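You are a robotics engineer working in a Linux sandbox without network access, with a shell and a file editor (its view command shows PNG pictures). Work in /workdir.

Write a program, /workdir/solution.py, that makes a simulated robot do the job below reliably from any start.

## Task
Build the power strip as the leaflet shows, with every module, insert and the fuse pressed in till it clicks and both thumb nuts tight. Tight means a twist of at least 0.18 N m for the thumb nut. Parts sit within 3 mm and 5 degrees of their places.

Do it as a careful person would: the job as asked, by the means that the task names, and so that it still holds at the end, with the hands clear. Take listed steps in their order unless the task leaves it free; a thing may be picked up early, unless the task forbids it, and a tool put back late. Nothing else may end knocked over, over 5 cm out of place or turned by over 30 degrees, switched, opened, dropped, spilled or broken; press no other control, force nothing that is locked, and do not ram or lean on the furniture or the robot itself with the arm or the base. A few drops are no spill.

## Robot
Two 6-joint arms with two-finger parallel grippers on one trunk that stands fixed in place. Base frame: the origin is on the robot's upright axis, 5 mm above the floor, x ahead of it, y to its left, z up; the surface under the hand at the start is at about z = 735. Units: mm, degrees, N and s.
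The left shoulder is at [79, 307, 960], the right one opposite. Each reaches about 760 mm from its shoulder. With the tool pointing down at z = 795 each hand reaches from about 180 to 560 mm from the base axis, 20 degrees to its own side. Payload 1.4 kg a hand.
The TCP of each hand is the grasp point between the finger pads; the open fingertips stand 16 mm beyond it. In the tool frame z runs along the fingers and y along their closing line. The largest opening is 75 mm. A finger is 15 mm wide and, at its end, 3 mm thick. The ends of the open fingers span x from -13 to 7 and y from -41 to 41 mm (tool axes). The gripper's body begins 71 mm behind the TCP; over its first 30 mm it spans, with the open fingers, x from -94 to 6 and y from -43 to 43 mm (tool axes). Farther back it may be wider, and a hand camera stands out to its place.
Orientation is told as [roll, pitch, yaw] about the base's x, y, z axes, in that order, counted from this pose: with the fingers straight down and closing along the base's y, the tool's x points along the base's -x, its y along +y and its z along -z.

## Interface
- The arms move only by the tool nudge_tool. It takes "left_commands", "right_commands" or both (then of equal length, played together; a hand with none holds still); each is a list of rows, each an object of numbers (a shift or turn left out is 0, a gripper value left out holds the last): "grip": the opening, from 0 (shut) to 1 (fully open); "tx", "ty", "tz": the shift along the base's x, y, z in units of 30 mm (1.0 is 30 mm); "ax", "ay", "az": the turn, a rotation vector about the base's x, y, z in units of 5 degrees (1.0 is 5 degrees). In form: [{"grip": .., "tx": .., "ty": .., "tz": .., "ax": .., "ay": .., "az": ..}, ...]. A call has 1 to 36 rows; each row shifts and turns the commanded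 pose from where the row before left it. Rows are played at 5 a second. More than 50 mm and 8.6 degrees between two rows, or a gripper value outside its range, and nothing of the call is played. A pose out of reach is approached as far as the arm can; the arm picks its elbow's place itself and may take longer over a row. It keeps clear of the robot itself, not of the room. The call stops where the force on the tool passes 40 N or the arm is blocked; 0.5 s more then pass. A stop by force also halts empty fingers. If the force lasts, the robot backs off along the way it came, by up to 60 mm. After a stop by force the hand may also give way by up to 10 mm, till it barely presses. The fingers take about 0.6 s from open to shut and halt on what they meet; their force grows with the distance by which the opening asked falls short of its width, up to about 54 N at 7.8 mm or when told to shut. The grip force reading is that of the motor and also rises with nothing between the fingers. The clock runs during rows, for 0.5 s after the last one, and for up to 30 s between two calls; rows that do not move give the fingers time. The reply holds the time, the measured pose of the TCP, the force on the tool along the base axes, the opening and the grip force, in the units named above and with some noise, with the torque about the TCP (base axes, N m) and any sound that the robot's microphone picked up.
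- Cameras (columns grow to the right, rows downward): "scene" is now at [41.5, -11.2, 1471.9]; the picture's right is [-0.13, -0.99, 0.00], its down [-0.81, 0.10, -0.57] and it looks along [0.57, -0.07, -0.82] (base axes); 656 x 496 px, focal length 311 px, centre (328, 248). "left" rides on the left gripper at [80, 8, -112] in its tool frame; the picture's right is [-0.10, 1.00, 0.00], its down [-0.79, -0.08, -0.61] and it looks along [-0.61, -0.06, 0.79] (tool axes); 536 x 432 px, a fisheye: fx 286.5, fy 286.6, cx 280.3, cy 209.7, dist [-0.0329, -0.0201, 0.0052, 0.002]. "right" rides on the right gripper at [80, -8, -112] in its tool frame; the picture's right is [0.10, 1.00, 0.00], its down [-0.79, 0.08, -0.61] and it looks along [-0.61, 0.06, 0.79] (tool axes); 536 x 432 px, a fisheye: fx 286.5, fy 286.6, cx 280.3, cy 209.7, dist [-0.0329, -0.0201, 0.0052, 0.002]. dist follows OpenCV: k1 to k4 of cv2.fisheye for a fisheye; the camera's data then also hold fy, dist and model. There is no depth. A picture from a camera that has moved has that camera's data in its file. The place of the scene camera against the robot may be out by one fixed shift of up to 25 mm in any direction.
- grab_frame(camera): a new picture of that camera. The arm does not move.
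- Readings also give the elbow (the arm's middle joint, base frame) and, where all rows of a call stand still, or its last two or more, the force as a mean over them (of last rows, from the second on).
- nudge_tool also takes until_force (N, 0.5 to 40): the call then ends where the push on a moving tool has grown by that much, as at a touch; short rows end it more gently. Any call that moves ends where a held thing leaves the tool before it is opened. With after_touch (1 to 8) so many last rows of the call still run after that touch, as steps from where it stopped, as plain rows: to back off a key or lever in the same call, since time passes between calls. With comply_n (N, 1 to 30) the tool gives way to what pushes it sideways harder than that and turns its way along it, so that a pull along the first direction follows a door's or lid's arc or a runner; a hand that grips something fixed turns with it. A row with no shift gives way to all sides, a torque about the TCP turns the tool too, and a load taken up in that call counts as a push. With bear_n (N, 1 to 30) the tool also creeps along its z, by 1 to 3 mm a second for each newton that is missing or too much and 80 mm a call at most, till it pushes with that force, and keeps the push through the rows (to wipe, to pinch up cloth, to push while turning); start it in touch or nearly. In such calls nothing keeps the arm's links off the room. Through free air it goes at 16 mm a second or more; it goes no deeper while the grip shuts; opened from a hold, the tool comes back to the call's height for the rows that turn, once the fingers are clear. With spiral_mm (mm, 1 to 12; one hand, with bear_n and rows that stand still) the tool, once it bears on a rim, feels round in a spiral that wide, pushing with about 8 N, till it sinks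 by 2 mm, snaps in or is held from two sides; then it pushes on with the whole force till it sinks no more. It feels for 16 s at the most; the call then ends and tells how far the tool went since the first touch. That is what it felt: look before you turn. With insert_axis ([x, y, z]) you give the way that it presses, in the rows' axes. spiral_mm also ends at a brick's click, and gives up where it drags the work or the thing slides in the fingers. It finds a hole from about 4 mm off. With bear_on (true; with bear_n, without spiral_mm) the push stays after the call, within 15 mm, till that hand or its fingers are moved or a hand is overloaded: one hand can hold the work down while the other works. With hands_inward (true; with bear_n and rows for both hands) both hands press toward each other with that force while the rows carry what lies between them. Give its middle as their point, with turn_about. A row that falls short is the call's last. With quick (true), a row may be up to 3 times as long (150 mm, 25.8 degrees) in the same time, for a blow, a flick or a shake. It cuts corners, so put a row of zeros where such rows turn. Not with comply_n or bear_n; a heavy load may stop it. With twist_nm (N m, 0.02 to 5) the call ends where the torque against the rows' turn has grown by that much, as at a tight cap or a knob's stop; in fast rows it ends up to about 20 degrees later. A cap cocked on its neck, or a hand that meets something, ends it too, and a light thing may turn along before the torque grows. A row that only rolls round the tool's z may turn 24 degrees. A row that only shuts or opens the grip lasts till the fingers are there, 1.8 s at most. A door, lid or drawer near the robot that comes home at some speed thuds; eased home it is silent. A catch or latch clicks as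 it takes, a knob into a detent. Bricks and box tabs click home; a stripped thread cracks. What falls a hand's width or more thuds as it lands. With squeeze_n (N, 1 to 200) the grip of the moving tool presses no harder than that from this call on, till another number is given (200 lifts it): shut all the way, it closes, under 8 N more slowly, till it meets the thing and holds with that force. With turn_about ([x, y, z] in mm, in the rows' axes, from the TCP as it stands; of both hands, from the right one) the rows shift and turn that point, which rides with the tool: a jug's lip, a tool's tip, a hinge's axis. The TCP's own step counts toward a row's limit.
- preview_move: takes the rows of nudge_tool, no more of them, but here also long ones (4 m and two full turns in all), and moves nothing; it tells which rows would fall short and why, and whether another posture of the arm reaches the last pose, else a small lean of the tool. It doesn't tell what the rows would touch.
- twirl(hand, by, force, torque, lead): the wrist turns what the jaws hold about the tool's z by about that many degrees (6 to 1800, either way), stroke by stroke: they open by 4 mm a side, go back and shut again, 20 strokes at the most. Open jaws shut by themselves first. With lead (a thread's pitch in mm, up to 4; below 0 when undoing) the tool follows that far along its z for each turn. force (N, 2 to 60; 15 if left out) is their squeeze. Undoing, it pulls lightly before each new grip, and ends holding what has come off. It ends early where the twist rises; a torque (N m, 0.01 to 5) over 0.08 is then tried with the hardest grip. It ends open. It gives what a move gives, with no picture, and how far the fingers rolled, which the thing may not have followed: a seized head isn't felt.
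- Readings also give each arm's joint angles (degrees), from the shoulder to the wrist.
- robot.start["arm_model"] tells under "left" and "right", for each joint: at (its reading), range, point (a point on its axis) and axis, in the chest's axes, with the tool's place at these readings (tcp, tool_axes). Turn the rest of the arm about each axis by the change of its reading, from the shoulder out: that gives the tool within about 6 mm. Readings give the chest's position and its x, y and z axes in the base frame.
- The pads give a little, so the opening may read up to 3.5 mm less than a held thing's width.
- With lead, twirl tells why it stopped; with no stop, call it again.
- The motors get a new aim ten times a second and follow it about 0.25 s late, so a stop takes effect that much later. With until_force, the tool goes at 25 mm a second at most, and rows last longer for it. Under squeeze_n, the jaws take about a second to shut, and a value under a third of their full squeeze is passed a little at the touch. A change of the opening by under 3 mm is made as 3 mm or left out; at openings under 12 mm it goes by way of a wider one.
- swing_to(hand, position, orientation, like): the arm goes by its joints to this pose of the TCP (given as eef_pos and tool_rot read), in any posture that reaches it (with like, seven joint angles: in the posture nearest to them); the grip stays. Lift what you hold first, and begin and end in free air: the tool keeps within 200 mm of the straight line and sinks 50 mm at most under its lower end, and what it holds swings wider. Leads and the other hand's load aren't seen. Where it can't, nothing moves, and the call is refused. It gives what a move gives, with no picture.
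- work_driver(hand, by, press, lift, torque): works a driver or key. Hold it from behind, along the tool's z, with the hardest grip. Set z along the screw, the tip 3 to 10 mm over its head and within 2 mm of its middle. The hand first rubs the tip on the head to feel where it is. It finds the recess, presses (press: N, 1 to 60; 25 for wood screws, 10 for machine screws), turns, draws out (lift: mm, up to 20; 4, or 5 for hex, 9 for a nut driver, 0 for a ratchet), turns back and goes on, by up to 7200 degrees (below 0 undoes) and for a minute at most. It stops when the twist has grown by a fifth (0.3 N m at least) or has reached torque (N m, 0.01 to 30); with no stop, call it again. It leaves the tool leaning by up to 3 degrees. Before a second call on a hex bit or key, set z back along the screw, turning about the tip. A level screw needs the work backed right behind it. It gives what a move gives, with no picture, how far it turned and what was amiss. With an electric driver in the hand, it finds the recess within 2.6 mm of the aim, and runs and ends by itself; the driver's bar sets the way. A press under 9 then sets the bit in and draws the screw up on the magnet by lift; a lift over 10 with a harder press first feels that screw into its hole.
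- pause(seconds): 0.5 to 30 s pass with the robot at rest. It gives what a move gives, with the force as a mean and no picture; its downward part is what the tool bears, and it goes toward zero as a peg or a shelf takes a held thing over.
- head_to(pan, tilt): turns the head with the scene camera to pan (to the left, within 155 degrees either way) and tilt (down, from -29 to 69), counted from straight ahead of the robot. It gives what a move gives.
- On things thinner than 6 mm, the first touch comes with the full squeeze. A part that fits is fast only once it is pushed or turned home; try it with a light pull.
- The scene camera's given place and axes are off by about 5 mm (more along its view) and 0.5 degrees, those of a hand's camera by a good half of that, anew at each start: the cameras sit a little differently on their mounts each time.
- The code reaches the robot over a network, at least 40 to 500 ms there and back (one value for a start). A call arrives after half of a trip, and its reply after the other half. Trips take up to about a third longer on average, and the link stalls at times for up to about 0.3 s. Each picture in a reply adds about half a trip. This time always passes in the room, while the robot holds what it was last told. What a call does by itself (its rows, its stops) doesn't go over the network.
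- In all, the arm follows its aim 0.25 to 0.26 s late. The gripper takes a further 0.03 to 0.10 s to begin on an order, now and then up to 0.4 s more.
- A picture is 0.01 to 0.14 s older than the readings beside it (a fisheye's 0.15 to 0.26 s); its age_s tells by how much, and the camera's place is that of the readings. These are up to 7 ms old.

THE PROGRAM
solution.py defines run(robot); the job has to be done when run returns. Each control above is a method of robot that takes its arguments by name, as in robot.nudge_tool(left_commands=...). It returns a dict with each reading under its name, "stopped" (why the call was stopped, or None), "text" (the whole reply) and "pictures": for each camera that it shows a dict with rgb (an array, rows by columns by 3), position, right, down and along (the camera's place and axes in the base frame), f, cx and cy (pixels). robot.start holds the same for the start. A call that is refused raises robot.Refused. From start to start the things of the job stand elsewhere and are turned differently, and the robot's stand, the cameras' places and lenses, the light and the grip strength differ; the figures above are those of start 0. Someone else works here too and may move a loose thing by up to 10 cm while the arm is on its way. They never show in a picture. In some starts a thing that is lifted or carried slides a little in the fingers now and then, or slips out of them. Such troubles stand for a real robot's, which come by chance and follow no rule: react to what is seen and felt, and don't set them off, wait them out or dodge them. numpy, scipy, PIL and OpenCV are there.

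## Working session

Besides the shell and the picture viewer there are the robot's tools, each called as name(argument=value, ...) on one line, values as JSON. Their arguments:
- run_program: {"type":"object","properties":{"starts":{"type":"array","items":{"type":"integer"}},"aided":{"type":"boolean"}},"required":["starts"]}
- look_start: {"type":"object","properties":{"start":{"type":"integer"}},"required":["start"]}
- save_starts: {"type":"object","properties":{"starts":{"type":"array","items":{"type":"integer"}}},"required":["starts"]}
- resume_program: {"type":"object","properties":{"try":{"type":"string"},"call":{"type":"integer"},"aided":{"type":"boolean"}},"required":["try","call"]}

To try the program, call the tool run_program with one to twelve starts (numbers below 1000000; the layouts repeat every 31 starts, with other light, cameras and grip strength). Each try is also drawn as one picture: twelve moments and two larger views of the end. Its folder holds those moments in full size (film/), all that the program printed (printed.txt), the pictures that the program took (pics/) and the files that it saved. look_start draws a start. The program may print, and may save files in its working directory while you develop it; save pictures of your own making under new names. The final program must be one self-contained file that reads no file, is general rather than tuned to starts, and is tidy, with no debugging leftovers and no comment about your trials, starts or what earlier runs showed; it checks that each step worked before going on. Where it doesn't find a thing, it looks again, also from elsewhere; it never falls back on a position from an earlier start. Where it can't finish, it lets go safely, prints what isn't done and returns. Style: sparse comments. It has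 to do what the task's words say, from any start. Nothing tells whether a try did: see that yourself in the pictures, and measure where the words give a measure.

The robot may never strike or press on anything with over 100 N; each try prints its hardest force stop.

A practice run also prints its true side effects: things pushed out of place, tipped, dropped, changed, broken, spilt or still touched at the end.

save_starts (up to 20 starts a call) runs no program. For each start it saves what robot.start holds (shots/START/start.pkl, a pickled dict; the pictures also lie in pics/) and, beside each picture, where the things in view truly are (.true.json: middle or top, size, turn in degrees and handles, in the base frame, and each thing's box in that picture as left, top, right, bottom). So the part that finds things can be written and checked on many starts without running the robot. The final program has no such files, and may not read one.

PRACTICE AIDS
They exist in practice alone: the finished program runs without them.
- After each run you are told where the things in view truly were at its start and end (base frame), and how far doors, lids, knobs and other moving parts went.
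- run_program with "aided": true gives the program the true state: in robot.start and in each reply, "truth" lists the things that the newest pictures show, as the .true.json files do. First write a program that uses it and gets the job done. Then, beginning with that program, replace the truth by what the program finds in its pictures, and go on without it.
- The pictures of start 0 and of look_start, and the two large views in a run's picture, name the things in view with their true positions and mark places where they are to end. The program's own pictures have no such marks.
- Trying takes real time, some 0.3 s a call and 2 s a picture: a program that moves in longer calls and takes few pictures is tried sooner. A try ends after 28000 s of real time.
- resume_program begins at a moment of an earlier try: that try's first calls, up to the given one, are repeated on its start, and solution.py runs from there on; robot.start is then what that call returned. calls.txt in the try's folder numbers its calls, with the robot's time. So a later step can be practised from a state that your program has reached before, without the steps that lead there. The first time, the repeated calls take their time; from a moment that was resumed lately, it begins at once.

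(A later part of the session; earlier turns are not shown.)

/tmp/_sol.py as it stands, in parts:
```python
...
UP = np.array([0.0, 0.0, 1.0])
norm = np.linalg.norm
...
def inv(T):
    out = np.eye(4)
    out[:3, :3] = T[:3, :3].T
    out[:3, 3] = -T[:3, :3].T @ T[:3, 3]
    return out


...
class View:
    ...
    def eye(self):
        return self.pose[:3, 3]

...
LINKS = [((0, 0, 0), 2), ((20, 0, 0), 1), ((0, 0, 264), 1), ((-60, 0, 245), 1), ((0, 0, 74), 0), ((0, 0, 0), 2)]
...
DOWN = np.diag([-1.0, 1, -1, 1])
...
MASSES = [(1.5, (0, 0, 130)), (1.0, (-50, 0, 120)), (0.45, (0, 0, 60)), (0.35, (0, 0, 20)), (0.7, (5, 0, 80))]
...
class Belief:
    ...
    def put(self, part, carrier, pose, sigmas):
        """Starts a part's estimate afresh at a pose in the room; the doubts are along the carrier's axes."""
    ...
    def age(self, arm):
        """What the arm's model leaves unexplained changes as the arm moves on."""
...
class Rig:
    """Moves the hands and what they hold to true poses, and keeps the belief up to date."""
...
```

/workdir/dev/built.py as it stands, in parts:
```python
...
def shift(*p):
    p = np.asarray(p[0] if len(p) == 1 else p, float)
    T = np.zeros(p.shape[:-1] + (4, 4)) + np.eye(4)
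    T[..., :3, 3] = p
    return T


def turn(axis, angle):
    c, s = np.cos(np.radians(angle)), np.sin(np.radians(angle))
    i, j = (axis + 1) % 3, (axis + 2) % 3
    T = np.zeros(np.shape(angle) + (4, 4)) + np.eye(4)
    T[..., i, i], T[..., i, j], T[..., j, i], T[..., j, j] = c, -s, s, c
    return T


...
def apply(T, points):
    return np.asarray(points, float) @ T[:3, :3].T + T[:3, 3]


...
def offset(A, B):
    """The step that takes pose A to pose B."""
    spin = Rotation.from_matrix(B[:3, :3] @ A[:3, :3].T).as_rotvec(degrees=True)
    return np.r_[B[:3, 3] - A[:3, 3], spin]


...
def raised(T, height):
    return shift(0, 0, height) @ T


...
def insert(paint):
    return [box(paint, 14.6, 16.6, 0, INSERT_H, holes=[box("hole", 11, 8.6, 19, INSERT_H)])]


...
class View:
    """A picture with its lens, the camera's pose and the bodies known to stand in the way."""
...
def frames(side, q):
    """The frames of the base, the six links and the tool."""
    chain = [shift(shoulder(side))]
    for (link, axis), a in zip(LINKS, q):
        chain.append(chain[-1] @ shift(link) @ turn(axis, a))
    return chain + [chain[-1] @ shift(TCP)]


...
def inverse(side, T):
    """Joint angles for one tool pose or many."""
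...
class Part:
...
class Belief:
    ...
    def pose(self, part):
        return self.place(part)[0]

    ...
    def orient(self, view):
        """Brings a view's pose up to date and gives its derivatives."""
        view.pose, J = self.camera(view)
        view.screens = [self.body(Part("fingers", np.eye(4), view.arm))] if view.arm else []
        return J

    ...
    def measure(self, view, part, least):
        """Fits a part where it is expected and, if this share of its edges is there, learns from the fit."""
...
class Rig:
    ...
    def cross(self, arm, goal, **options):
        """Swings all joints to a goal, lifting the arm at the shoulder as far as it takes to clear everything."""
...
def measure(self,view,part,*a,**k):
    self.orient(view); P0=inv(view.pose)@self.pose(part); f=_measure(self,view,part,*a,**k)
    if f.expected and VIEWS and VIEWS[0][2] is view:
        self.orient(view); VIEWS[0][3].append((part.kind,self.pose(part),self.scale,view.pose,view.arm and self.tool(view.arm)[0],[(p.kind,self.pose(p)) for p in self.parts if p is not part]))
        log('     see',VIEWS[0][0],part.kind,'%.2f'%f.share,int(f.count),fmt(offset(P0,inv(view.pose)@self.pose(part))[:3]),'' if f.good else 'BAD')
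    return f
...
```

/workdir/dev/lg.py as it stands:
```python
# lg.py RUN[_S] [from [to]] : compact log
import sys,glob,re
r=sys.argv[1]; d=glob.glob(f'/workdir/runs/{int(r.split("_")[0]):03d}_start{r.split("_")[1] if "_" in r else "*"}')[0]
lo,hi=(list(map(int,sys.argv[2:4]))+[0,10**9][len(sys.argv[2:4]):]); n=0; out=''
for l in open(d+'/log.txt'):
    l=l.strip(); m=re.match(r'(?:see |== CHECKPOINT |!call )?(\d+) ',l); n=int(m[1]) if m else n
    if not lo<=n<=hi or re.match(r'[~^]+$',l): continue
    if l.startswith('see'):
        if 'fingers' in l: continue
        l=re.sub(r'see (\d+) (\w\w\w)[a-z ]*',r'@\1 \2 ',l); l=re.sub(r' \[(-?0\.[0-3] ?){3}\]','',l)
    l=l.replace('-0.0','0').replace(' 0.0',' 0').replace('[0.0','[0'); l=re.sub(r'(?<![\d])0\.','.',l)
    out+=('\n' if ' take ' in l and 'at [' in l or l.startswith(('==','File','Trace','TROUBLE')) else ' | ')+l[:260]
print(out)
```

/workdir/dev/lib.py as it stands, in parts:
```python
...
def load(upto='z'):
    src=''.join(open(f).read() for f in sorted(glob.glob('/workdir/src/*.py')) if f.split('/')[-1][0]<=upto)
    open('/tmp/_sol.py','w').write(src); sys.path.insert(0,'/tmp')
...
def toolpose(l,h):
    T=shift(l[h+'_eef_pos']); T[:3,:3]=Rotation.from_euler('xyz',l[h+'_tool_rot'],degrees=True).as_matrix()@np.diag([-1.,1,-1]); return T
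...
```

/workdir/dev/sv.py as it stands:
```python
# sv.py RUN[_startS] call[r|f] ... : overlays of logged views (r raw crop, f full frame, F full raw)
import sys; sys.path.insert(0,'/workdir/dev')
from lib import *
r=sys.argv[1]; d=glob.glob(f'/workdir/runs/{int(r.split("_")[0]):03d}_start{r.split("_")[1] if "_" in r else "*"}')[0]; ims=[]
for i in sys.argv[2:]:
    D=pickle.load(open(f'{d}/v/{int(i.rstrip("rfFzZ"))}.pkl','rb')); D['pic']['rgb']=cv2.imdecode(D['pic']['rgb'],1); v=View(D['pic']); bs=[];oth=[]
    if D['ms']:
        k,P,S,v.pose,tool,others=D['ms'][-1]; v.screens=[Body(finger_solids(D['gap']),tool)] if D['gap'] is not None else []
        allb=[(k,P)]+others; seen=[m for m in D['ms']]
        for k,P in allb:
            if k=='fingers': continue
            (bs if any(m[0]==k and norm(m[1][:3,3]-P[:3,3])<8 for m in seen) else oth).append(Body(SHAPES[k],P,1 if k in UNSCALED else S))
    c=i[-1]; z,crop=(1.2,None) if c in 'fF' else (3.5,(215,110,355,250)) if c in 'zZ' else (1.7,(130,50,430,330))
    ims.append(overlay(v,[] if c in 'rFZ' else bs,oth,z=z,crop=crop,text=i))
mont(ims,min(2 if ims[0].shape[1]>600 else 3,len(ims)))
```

```bash
cd /workdir && python3 dev/lg.py 21 36
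```

```text
 | @38 cha .89 772 [2.1 -3.7 -1.4] | identify blue insert 100.0 97.8 [-.2 1.0 0] | @40 cha .83 10 [-2.3 -.1 .6] | identify yellow insert 85.5 90.7 [.9 .4 0] | @43 cha .76 574 [.4 -2.1 2.3] | identify fuse 87.8 91.5 [-.4 -.9 .2]
== CHECKPOINT 43 census 83s cpu 18
43 take fuse module right at [379.0 -460.0 734.0] w 48.5 lean 12.0 -> 12.0 [441.0 63.2 741.3] final 5.8 | @45 fus .89 162 [1.1 -1.0 2.0] | 48 settle (1) [.2 -.3 -1.0 .1 -.1 0] | @51 fus .91 156 [0 .1 .5] | 51 take (8) gap 47.9 inhand [-.9 0 -.7 0 .6 0] | @53 cha .94 653 [-.6 -.9 1.1] | @53 fus .81 109 | @55 cha .92 719 [.4 -.2 .3] | @55 fus .79 108 | 59 settle (4) [-.4 -1.5 -4.1 -.2 .1 0] | 60 dip [1.6 .3 10.5 -.3 -.1 -.1] | 61 down [.8 -.5 9.9 -.3 -.2 -.1] | 65 settle (4) [1.8 .7 1.4 .1 -.2 -.1] | 66 dip [-1.0 2.7 12.7 .4 .3 -.1] | 70 settle (4) [.6 -1.6 -1.1 -.4 -.2 -.2] | 71 dip [1.9 0 10.9 0 -.3 -.2] | 75 settle (4) [-1.2 -.9 -1.2 -.1 .2 .2] | 76 dip [-.1 -.5 10.1 -.1 0 .2] | 80 settle (4) [-.9 -1.1 -2.8 -.3 .3 0] | 81 dip [1.6 1.1 7.4 -.2 -.1 -.1] | 82 F4 [0 .2 7.5 -.1 0 0] | 83 F8 [-2.8 .1 3.6 0 .5 .2] | 84 F12 [-4.2 -.7 .4 .1 .8 .2] | !call 85 nudge_tool {'heard': 'snap'} | 85 F16 [-3.6 .2 -1.7 -.1 .8 .1] snap | @87 cha .82 830 [.2 -.4 .2] | @87 fus .75 75 | 87 seen [-4.0 -.1 -1.2 0 .6 .2] | 88 relaxed [-1.0 -.7 -1.7 -.1 .2 .2] | @92 cha .49 443 BAD | @92 cha .89 800 [-.9 -.7 -.4] | @92 fus .91 97 | 92 released [-.5 0 -1.3 -.2 -.1 .3] | {'name': 'fuse module', 'centre': [439.0, 64.0, 760.0], 'yaw': -92.0, 'tilt': 1, 'foot_top_z': [740.0, 780.0]}
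== CHECKPOINT 92 fuse module 164s cpu 24
92 take white module left at [416.0 206.0 734.4] w 48.4 lean 6.0 -> 6.0 [438.7 11.1 741.7] final 5.3 | @95 cha .85 283 [-1.4 -.7 .4] | @95 whi .84 138 [1.9 1.8 1.8] | 100 settle (3) [-.4 .5 .8 .2 -.1 -.1] | @103 cha .55 51 BAD | @103 whi .73 126 | 103 take (11) gap 47.9 inhand [-.2 0 .6 0 -.3 0] | @105 cha .96 651 [.9 -.3 -.2] | @105 whi .74 155 | @107 cha .93 752 | @107 whi .75 157 | 110 settle (3) [0 -.1 .3 0 0 0] | 111 dip [2.2 2.9 31.5 .8 -.5 -.1] | 112 down [2.3 3.5 22.7 .2 -1.0 .5] | 116 settle (4) [0 -.6 .2 -.1 -.4 -.2] | 117 dip [.6 2.2 15.9 .4 -.4 -.2] | 118 down [1.0 3.3 13.3 1.0 0 .2] | 122 settle (4) [1.2 .4 .1 -.1 -.2 0] | 123 dip [0 -.3 12.1 -.2 .1 0] | 127 settle (4) [-.7 .4 0 0 .1 0] | 128 dip [-.5 .1 12.8 -.1 .1 -.2] | 132 settle (4) [-.9 .2 -1.8 .1 .1 .1] | 133 dip [-.8 -.3 11.5 -.1 .1 .1] | 137 settle (4) [-.7 -.4 -1.9 -.3 .1 .1] | 138 dip [-1.4 -.2 11.8 -.2 .3 .1] | 142 settle (4) [-.6 .4 .5 .1 -.1 0] | 143 dip [-.7 .2 12.7 -.2 -.1 0] | 147 settle (4) [.8 0 .2 -.3 -.1 -.1] | 148 dip [-.4 -.1 11.8 0 .1 -.1] | 151 settle (3) [-.2 -.1 .1 .1 .1 -.1] | 152 dip [-.8 -.3 11.5 .1 -.2 -.1] | 156 settle (4) [-.7 .4 2.4 -.2 .2 0] | 157 dip [-.3 .3 12.3 .2 .4 -.1] | 161 settle (4) [-.3 .1 -2.0 .1 .2 0] | 162 dip [0 -.5 10.5 .2 -.1 -.2] | 166 settle (4) [-.7 -.5 .6 -.3 0 -.3] | 167 dip [-1.4 -.1 12.5 -.3 .4 -.3] | 171 settle (4) [.1 -.3 .5 .1 .3 .1] | 172 dip [0 -.2 11.1 .4 -.3 0] | 176 settle (4) [.7 -1.5 1.2 -.5 -.1 .1] | 177 dip [-2.3 -.5 11.4 -.1 .5 .2] | 181 settle (4) [-1.0 1.1 0 .2 .2 .1] | 182 dip [-.5 .1 12.5 -.2 -.2 0] | 186 settle (4) [.6 .1 -.5 0 -.1 -.2] | 187 dip [.2 -.2 12.6 -.2 .1 -.1] | 191 settle (4) [-1.0 0 -2.6 .1 .3 -.1] | 192 dip [-.6 -.2 12.1 -.1 .1 -.3] | 196 settle (4) [-.3 -.4 1.8 -.2 .1 -.2] | 197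 dip [.7 -.5 12.9 .1 .3 -.2] | 201 settle (4) [1.0 -.9 2.6 -.2 -.1 .1] | 202 dip [-.5 -.2 12.1 .1 -.1 .1] | 206 settle (4) [-.4 -.2 2.6 0 -.1 -.2] | 207 dip [.2 -.1 12.4 -.2 .1 -.1] | 211 settle (4) [.6 -1.1 2.1 -.1 -.2 0] | 212 dip [.1 -1.0 11.5 -.3 0 .1] | 216 settle (4) [-.9 -.1 -.5 .2 0 -.1] | 217 dip [.4 -1.0 11.3 0 -.1 0] | 221 settle (4) [-.6 -.8 -.3 -.2 -.2 -.2] | 222 dip [-1.8 .3 12.4 -.3 .4 -.2] | 226 settle (4) [-.2 -.5 2.1 -.1 .2 .2] | 227 dip [.8 -.5 12.5 .4 .2 .3] | 231 settle (4) [-.7 .2 -1.0 .2 .2 .2] | 232 dip [1.0 -.6 11.1 .3 -.1 .2]
Traceback (most recent call last):
File "/workdir/dev/built.py", line 1479, in run | put_in(job,k,job.channel,(i-2.5)*BAY,FLOOR,39 if i else 14.5,8,FS)
File "/workdir/dev/built.py", line 1466, in put_in | job.enter(part,goal(),mouth,inside)
File "/workdir/dev/built.py", line 1361, in enter | raise Trouble(f"the {part.kind} doesn't find its way in") | built.Trouble: the white module doesn't find its way in | 
```

```bash
cd /workdir && python3 dev/sv.py 21 55f 87f; cat > /tmp/t.py <<'EOF'
import sys; sys.path.insert(0,'/workdir/dev')
from lib import *
M=pickle.load(open(glob.glob(f'/workdir/runs/{int(sys.argv[1]):03d}_*/moves.pkl')[0],'rb'))
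f=lambda v,k=100:' '.join('%4d'%round(x*k) for x in v)
for n,side,who,q0,q,aim,F,T,gap in M:
    if int(sys.argv[2])<=n<=int(sys.argv[3]): print(n,who[:6],f(aim-q),'|',f(q-q0),'|',f(F,1))
    if n==int(sys.argv[2]): print(q)
EOF
python3 /tmp/t.py 21 54 88
```

```text
54 glide   19   66   53  -63  -31  -43 |    9  152  270 -417  -19    8 |    0    0    1
[ 45.24  60.45  51.72  51.83 -10.25 -40.62]
56 settle   18   84  -44   19   31   35 |    5    0  214 -243   35   19 |    0    0    0
57 settle   24   89   40  -53   57   58 |  -13    3 -155  114  -37  -31 |    0    0    1
58 settle   27   56   -2  -20   33   27 |    0   37   80  -68   41   45 |   -4   -5    0
59 settle   30   57  -51   27   40   42 |   -1  -15   43  -45  -14  -26 |   -1    0    1
60 enter    7  116   41  -26   17    3 |  -24   48  -38   24  -25  -10 |   -2   -2    1
61 glide   30  108  147 -203   47   41 |   27    8    5  -15   19   16 |   -1   -1    4
62 settle   28   49   27  -32   49   46 |    1  -17   41  -37   -1   -5 |    1    2    2
63 settle   33   19   54  -77   57   55 |   -3   10  -39   44   -2   -6 |   -1   -3    1
64 settle   29   19   10  -40   47   31 |    8  -21   58  -63   16   31 |    2    1    2
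65 settle   34   21   71  -61   42   42 |   -7   -9  -77   29    2  -22 |    1    2   -1
66 enter    4  155   -7    8    3    4 |  -21   11    1   -3  -11  -12 |   -1    0    1
67 settle   35   49   41  -14   61   65 |   16   -9   16   21  -17   -9 |    0    0    1
68 settle   41   34   34  -36   55   53 |    2   -6    5   37   23   31 |    2    1    0
69 settle   44   26   28  -27   45   43 |    2   -5    3  -19    9    6 |   -3   -3    0
70 settle   40   26   29  -29   11   38 |    8   -8   -6    2   29   -1 |   -1   -4    1
71 enter    4  145  -33   19   22    2 |  -22   21   30  -17  -24   -8 |   -1   -1    2
72 settle   36   42   81  -57   53   39 |    8   26  -73   19  -29   -4 |   -3   -4    0
73 settle   29   40   23   -8   60   21 |   15  -25   92  -70    4   14 |    2    2    0
74 settle   30   44   33  -38   61   42 |   -3  -10  -40   56    5  -33 |    1    0    1
75 settle   30   48    8  -28   64   49 |   -1   -4   19  -15    0   -1 |    1    3    2
76 enter   -1  135    9    7    5    0 |  -16   29   -9   -5  -17   -8 |    0    0    2
77 settle   30   38   52  -41   58   56 |   11   -2   16  -16    3   11 |    2    0    1
78 settle   31   17   72  -59   62   26 |    2   -8  -11   12   12   41 |    0    1    2
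79 settle   27   -8  106  -98   53   35 |    6    7  -21   26   14  -26 |   -1   -2    1
80 settle   30  -19   85  -79   58   37 |   -5   -8   41  -40   -8   -3 |    1    0   -1
81 enter   11  124   22    5    9   14 |  -28   45  -29    0  -20  -20 |   -4   -4    1
82 bear    1  205  154   44    4    6 |   13    6    9   -9   10   11 |   -1   -1    5
83 bear   -3  320  194  174   29   10 |    4   37   40  -92  -29   -1 |    0    1    9
84 bear   -9  504  203  266   66    1 |    6   -5  110 -114   -5    8 |    2    3   12
85 bear    0  621  346  249   93   -2 |   -8   57  -34   10   -7    4 |    1    1   17
86 put_in   -5  612  362  233   88    6 |    4    9  -16   16    5   -7 |    0    1   17
88 relax    1   64  -15   11   -6    7 |   -1  -64   15  -11    6   -7 |   -2   -3    1
```

View /tmp/a.png

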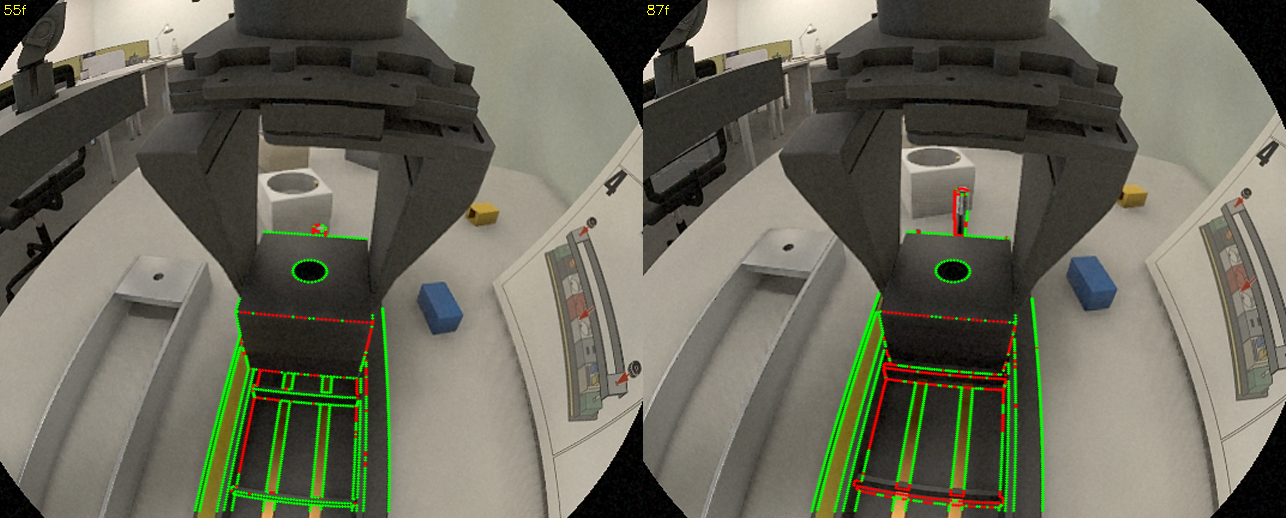

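```bash
cd /workdir && cat > /tmp/t3.py <<'EOF'
import sys; sys.path.insert(0,'/workdir/dev')
from lib import *
def gl(side,q):
    chain=frames(side,q); spots=[(m,apply(f,s)) for (m,s),f in zip(MASSES,chain[2:])]
    return np.array([sum(m*(s-f[:3,3]) for m,s in spots[max(i-1,0):])@np.cross(f[:3,ax],UP) for i,(f,(_,ax)) in enumerate(zip(chain[1:],LINKS))])*.00981
for s in (2,5,14):
    L,M=pickle.load(open(f'/workdir/runs/008_start{s}/log.pkl','rb'))
    for h in('left','right'):
        sd=1 if h=='left' else -1; A=np.array([m[1] for m in M if m[0]==h]); Q=np.array([inverse(sd,toolpose(m[3],h)) for m in M if m[0]==h]); G=np.array([gl(sd,q) for q in Q])[1:]; D=np.diff(A,axis=0); lag=(A-Q)[1:]; out=[]
        for j in range(6):
            k=(np.abs(D[:,j])>4)&(Q[1:,2]>65)&(np.abs(lag).max(1)<3); d=np.sign(D[k,j]); X=np.c_[d,d*np.abs(G[k,j]),G[k,j]] if j in(1,2,3,4) else d[:,None]
            c=np.linalg.lstsq(X,lag[k,j],rcond=None)[0]; out.append(f'{c} {np.std(lag[k,j]-X@c):.2f}')
        print(s,h[0],*out)
print(np.abs(G).mean(0),np.abs(G).max(0),gl(-1,[45.24,60.45,51.72,51.83,-10.25,-40.62]),gl(-1,inverse(-1,shift(480,-250,900)@turn(2,50)@DOWN)))
EOF
python3 /tmp/t3.py
```

```text
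2 l [0.19] 0.10 [0.02 0.08 0.  ] 0.15 [ 0.29  0.03 -0.11] 0.24 [0.3  0.23 0.68] 0.21 [0.37 0.85 0.57] 0.13 [0.46] 0.16
2 r [0.33] 0.10 [ 0.08  0.09 -0.04] 0.22 [-0.01  0.09  0.01] 0.27 [0.31 0.32 0.15] 0.19 [ 0.38  0.31 -0.37] 0.11 [0.51] 0.15
5 l [0.24] 0.12 [ 0.25  0.06 -0.02] 0.21 [-0.47  0.2  -0.02] 0.36 [0.32 0.39 0.37] 0.29 [ 0.53 -0.04  0.01] 0.13 [0.48] 0.19
5 r [0.36] 0.13 [ 0.71  0.01 -0.03] 0.15 [-2.22  0.55 -0.01] 0.28 [0.37 0.49 0.3 ] 0.26 [ 0.42 -0.47 -1.13] 0.15 [0.49] 0.17
14 l [0.31] 0.12 [-0.47  0.14  0.01] 0.24 [ 1.15 -0.11 -0.09] 0.38 [0.4  0.18 0.43] 0.29 [0.32 0.77 0.16] 0.11 [0.35] 0.18
14 r [0.29] 0.15 [ 0.39  0.04 -0.02] 0.15 [0.05 0.1  0.02] 0.28 [ 0.37  0.04 -0.26] 0.24 [0.38 1.25 0.46] 0.13 [0.45] 0.15
[0.   8.88 5.05 0.29 0.08 0.  ] [ 0.   11.72  5.57  0.87  0.23  0.01] [ 0.   12.67  5.37  0.43  0.08  0.  ] [ 0.   10.79  4.95 -0.03 -0.02  0.  ]
```

```bash
cd /workdir && export OMP_NUM_THREADS=1 && cat >> dev/lib.py <<'EOF'
def rundir(r): r=str(r); return glob.glob(f'/workdir/runs/{int(r.split("_")[0]):03d}_start{r.split("_")[1] if "_" in r else "*"}')[0]
def getview(d,n,arms):
    D=pickle.load(open(f'{d}/v/{n}.pkl','rb')); D['pic']['rgb']=cv2.imdecode(D['pic']['rgb'],1); a=None
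    if D['pic']['arm']: nm,q,aim=D['pic']['arm']; a=arms[nm=='right']; a.q,a.aim,a.gap=q,aim,D['gap']
    return View(D['pic'],a),D
def views(d): return sorted(int(f.split('/')[-1][:-4]) for f in glob.glob(d+'/v/*.pkl'))
def fresh(d):
    class R: start=pickle.load(open(d+'/start.pkl','rb'))
    return Rig(R)
EOF
cat > dev/ekf3.py <<'EOF'
import sys; sys.path.insert(0,'/workdir/dev')
from lib import *
d=rundir(sys.argv[1]); job=fresh(d); B=job.belief; ns=[n for n in views(d) if n<=int(sys.argv[2])]
v,D=getview(d,ns[0],job.arms); P=D['ms'][0][1]; B.put(job.channel,None,raised(P,B.table-P[2,3]),[10,10,.02,.02,.02,1]); P0=B.P.copy()
for p in range(3):
    B.P=P0.copy(); out=[]
    for n in ns:
        v,D=getview(d,n,job.arms)
        if v.arm: B.age(v.arm); B.measure(v,Part('fingers',np.eye(4),v.arm),.7)
        B.orient(v); A=inv(v.pose)@B.pose(job.channel); f=B.measure(v,job.channel,.6); B.orient(v); out.append('%d:%.2f/%.1f'%(n,f.share,norm(offset(A,inv(v.pose)@B.pose(job.channel))[:3])))
    print(*out,round(B.scale,4),round(B.table,1))
for a in job.arms: print(B.x[B.slots[a]['links']].reshape(7,6)); print(*[B.x[B.slots[a][k]] for k in('flex','play','mount')])
EOF
python3 dev/ekf3.py 21 43
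```

```text
4:0.79/10.9 6:0.92/26.7 9:0.95/13.6 11:0.82/5.7 13:0.15/0.0 16:0.93/8.3 18:0.91/2.0 20:0.86/1.2 23:0.91/21.7 25:0.58/0.0 27:0.93/21.7 29:0.94/0.7 31:0.06/0.0 33:0.94/2.3 35:0.94/0.8 38:0.89/1.7 40:0.75/1.3 43:0.92/0.3 1.0866 730.2
4:0.80/1.2 6:0.92/1.7 9:0.95/2.1 11:0.93/3.1 13:0.80/6.1 16:0.93/2.5 18:0.95/1.6 20:0.88/1.5 23:0.93/2.1 25:0.26/0.0 27:0.89/2.9 29:0.83/0.5 31:0.09/0.0 33:0.94/0.9 35:0.94/0.9 38:0.89/1.8 40:0.42/0.0 43:0.91/0.7 1.0853 730.7
4:0.80/0.2 6:0.92/0.3 9:0.95/1.9 11:0.93/2.6 13:0.80/4.2 16:0.93/1.5 18:0.94/1.9 20:0.90/0.5 23:0.93/1.4 25:0.28/0.0 27:0.92/1.9 29:0.88/0.5 31:0.09/0.0 33:0.94/0.9 35:0.93/0.5 38:0.89/1.5 40:0.58/0.0 43:0.92/0.5 1.084 731.1
[[-12.47   3.31   7.96  -0.25  -0.82   0.01]
 [ -0.     0.01   0.     0.    -0.     0.  ]
 [ -0.02   0.01   0.07  -0.01  -0.1   -0.03]
 [  0.14   0.01   0.02   0.     0.41   0.03]
 [  0.     0.01  -0.01  -0.    -3.88   0.03]
 [  0.     0.01   0.02   2.37   0.     0.  ]
 [ -0.03  -0.01   0.02   0.    -0.01   1.42]]
[ 0.01  0.13 -0.02  0.39  0.78  0.63] [-0.04  0.08  0.11  0.09  0.09  0.06] [-1.4  -1.03  1.5   0.06 -0.48  0.23]
[[19.1  -1.77 -4.83 -0.1  -0.32 -0.02]
 [ 0.    0.01 -0.    0.   -0.   -0.  ]
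 [ 0.    0.01 -0.01  0.   -0.04  0.  ]
 [-0.06  0.01  0.04 -0.   -0.12  0.  ]
 [-0.    0.01  0.01 -0.    5.56  0.  ]
 [-0.    0.01 -0.01  1.2  -0.   -0.  ]
 [-0.    0.02 -0.01 -0.   -0.   -1.28]]
[0.05 0.02 0.04 0.36 0.82 0.61] [0.14 0.09 0.09 0.09 0.11 0.05] [-0.89  0.32  2.88 -0.21 -0.1   0.02]
```

```bash
cd /workdir && ls -la src dev && wc -l src/*.py
```

```text
dev:
total 183104
drwxr-xr-x 3 agent agent     4096 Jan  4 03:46 .
drwxr-xr-x 8 agent agent     4096 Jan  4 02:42 ..
drwxr-xr-x 2 agent agent     4096 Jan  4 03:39 __pycache__
-rwxr-xr-x 1 agent agent      478 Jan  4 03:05 build.sh
-rw-r--r-- 1 agent agent    76541 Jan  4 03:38 built.py
-rw-r--r-- 1 agent agent     2308 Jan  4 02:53 cal1.py
-rw-r--r-- 1 agent agent 61967351 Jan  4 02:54 cal14.pkl
-rw-r--r-- 1 agent agent 62663608 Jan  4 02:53 cal2.pkl
-rw-r--r-- 1 agent agent 62663608 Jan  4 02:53 cal5.pkl
-rw-r--r-- 1 agent agent      965 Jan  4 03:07 e1.py
-rw-r--r-- 1 agent agent      857 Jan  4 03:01 e2.py
-rw-r--r-- 1 agent agent      906 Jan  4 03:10 e3.py
-rw-r--r-- 1 agent agent     1566 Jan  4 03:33 e4.py
-rw-r--r-- 1 agent agent     1554 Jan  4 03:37 e5.py
-rw-r--r-- 1 agent agent     1600 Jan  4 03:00 ekf1.py
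-rw-r--r-- 1 agent agent     1271 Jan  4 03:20 ekf2.py
-rw-r--r-- 1 agent agent      840 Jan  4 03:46 ekf3.py
-rw-r--r-- 1 agent agent     1286 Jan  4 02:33 ex0.py
-rw-r--r-- 1 agent agent     5752 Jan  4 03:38 harness.py
-rw-r--r-- 1 agent agent     3792 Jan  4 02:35 kin.py
-rw-r--r-- 1 agent agent      840 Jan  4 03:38 lg.py
-rw-r--r-- 1 agent agent     2527 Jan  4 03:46 lib.py
-rw-r--r-- 1 agent agent      749 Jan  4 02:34 mont.py
-rw-r--r-- 1 agent agent     3337 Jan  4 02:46 pfit.py
-rw-r--r-- 1 agent agent     2840 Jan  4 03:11 pl1.py
-rw-r--r-- 1 agent agent     5689 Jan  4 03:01 proto.py
-rw-r--r-- 1 agent agent      437 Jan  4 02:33 px.py
-rw-r--r-- 1 agent agent      692 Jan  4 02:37 sh.py
-rw-r--r-- 1 agent agent      500 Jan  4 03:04 shp.py
-rw-r--r-- 1 agent agent     1109 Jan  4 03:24 sv.py
-rw-r--r-- 1 agent agent     1360 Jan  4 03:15 sv1.py
-rw-r--r-- 1 agent agent      261 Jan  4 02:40 truth.py

src:
total 96
drwxr-xr-x 2 agent agent  4096 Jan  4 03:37 .
drwxr-xr-x 8 agent agent  4096 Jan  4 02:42 ..
-rw-r--r-- 1 agent agent  2337 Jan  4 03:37 a_geom.py
-rw-r--r-- 1 agent agent  6657 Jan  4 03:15 b_shapes.py
-rw-r--r-- 1 agent agent  4370 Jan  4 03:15 c_parts.py
-rw-r--r-- 1 agent agent 11753 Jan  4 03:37 d_vision.py
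-rw-r--r-- 1 agent agent  5854 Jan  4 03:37 e_arm.py
-rw-r--r-- 1 agent agent  9216 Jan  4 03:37 f_belief.py
-rw-r--r-- 1 agent agent  7421 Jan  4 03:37 g_find.py
-rw-r--r-- 1 agent agent  9195 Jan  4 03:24 h_plan.py
-rw-r--r-- 1 agent agent  7330 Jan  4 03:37 i_rig.py
-rw-r--r-- 1 agent agent  5102 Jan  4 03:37 k_job.py
   86 src/a_geom.py
  137 src/b_shapes.py
   85 src/c_parts.py
  229 src/d_vision.py
  124 src/e_arm.py
  189 src/f_belief.py
  128 src/g_find.py
  154 src/h_plan.py
  129 src/i_rig.py
  105 src/k_job.py
 1366 total
```

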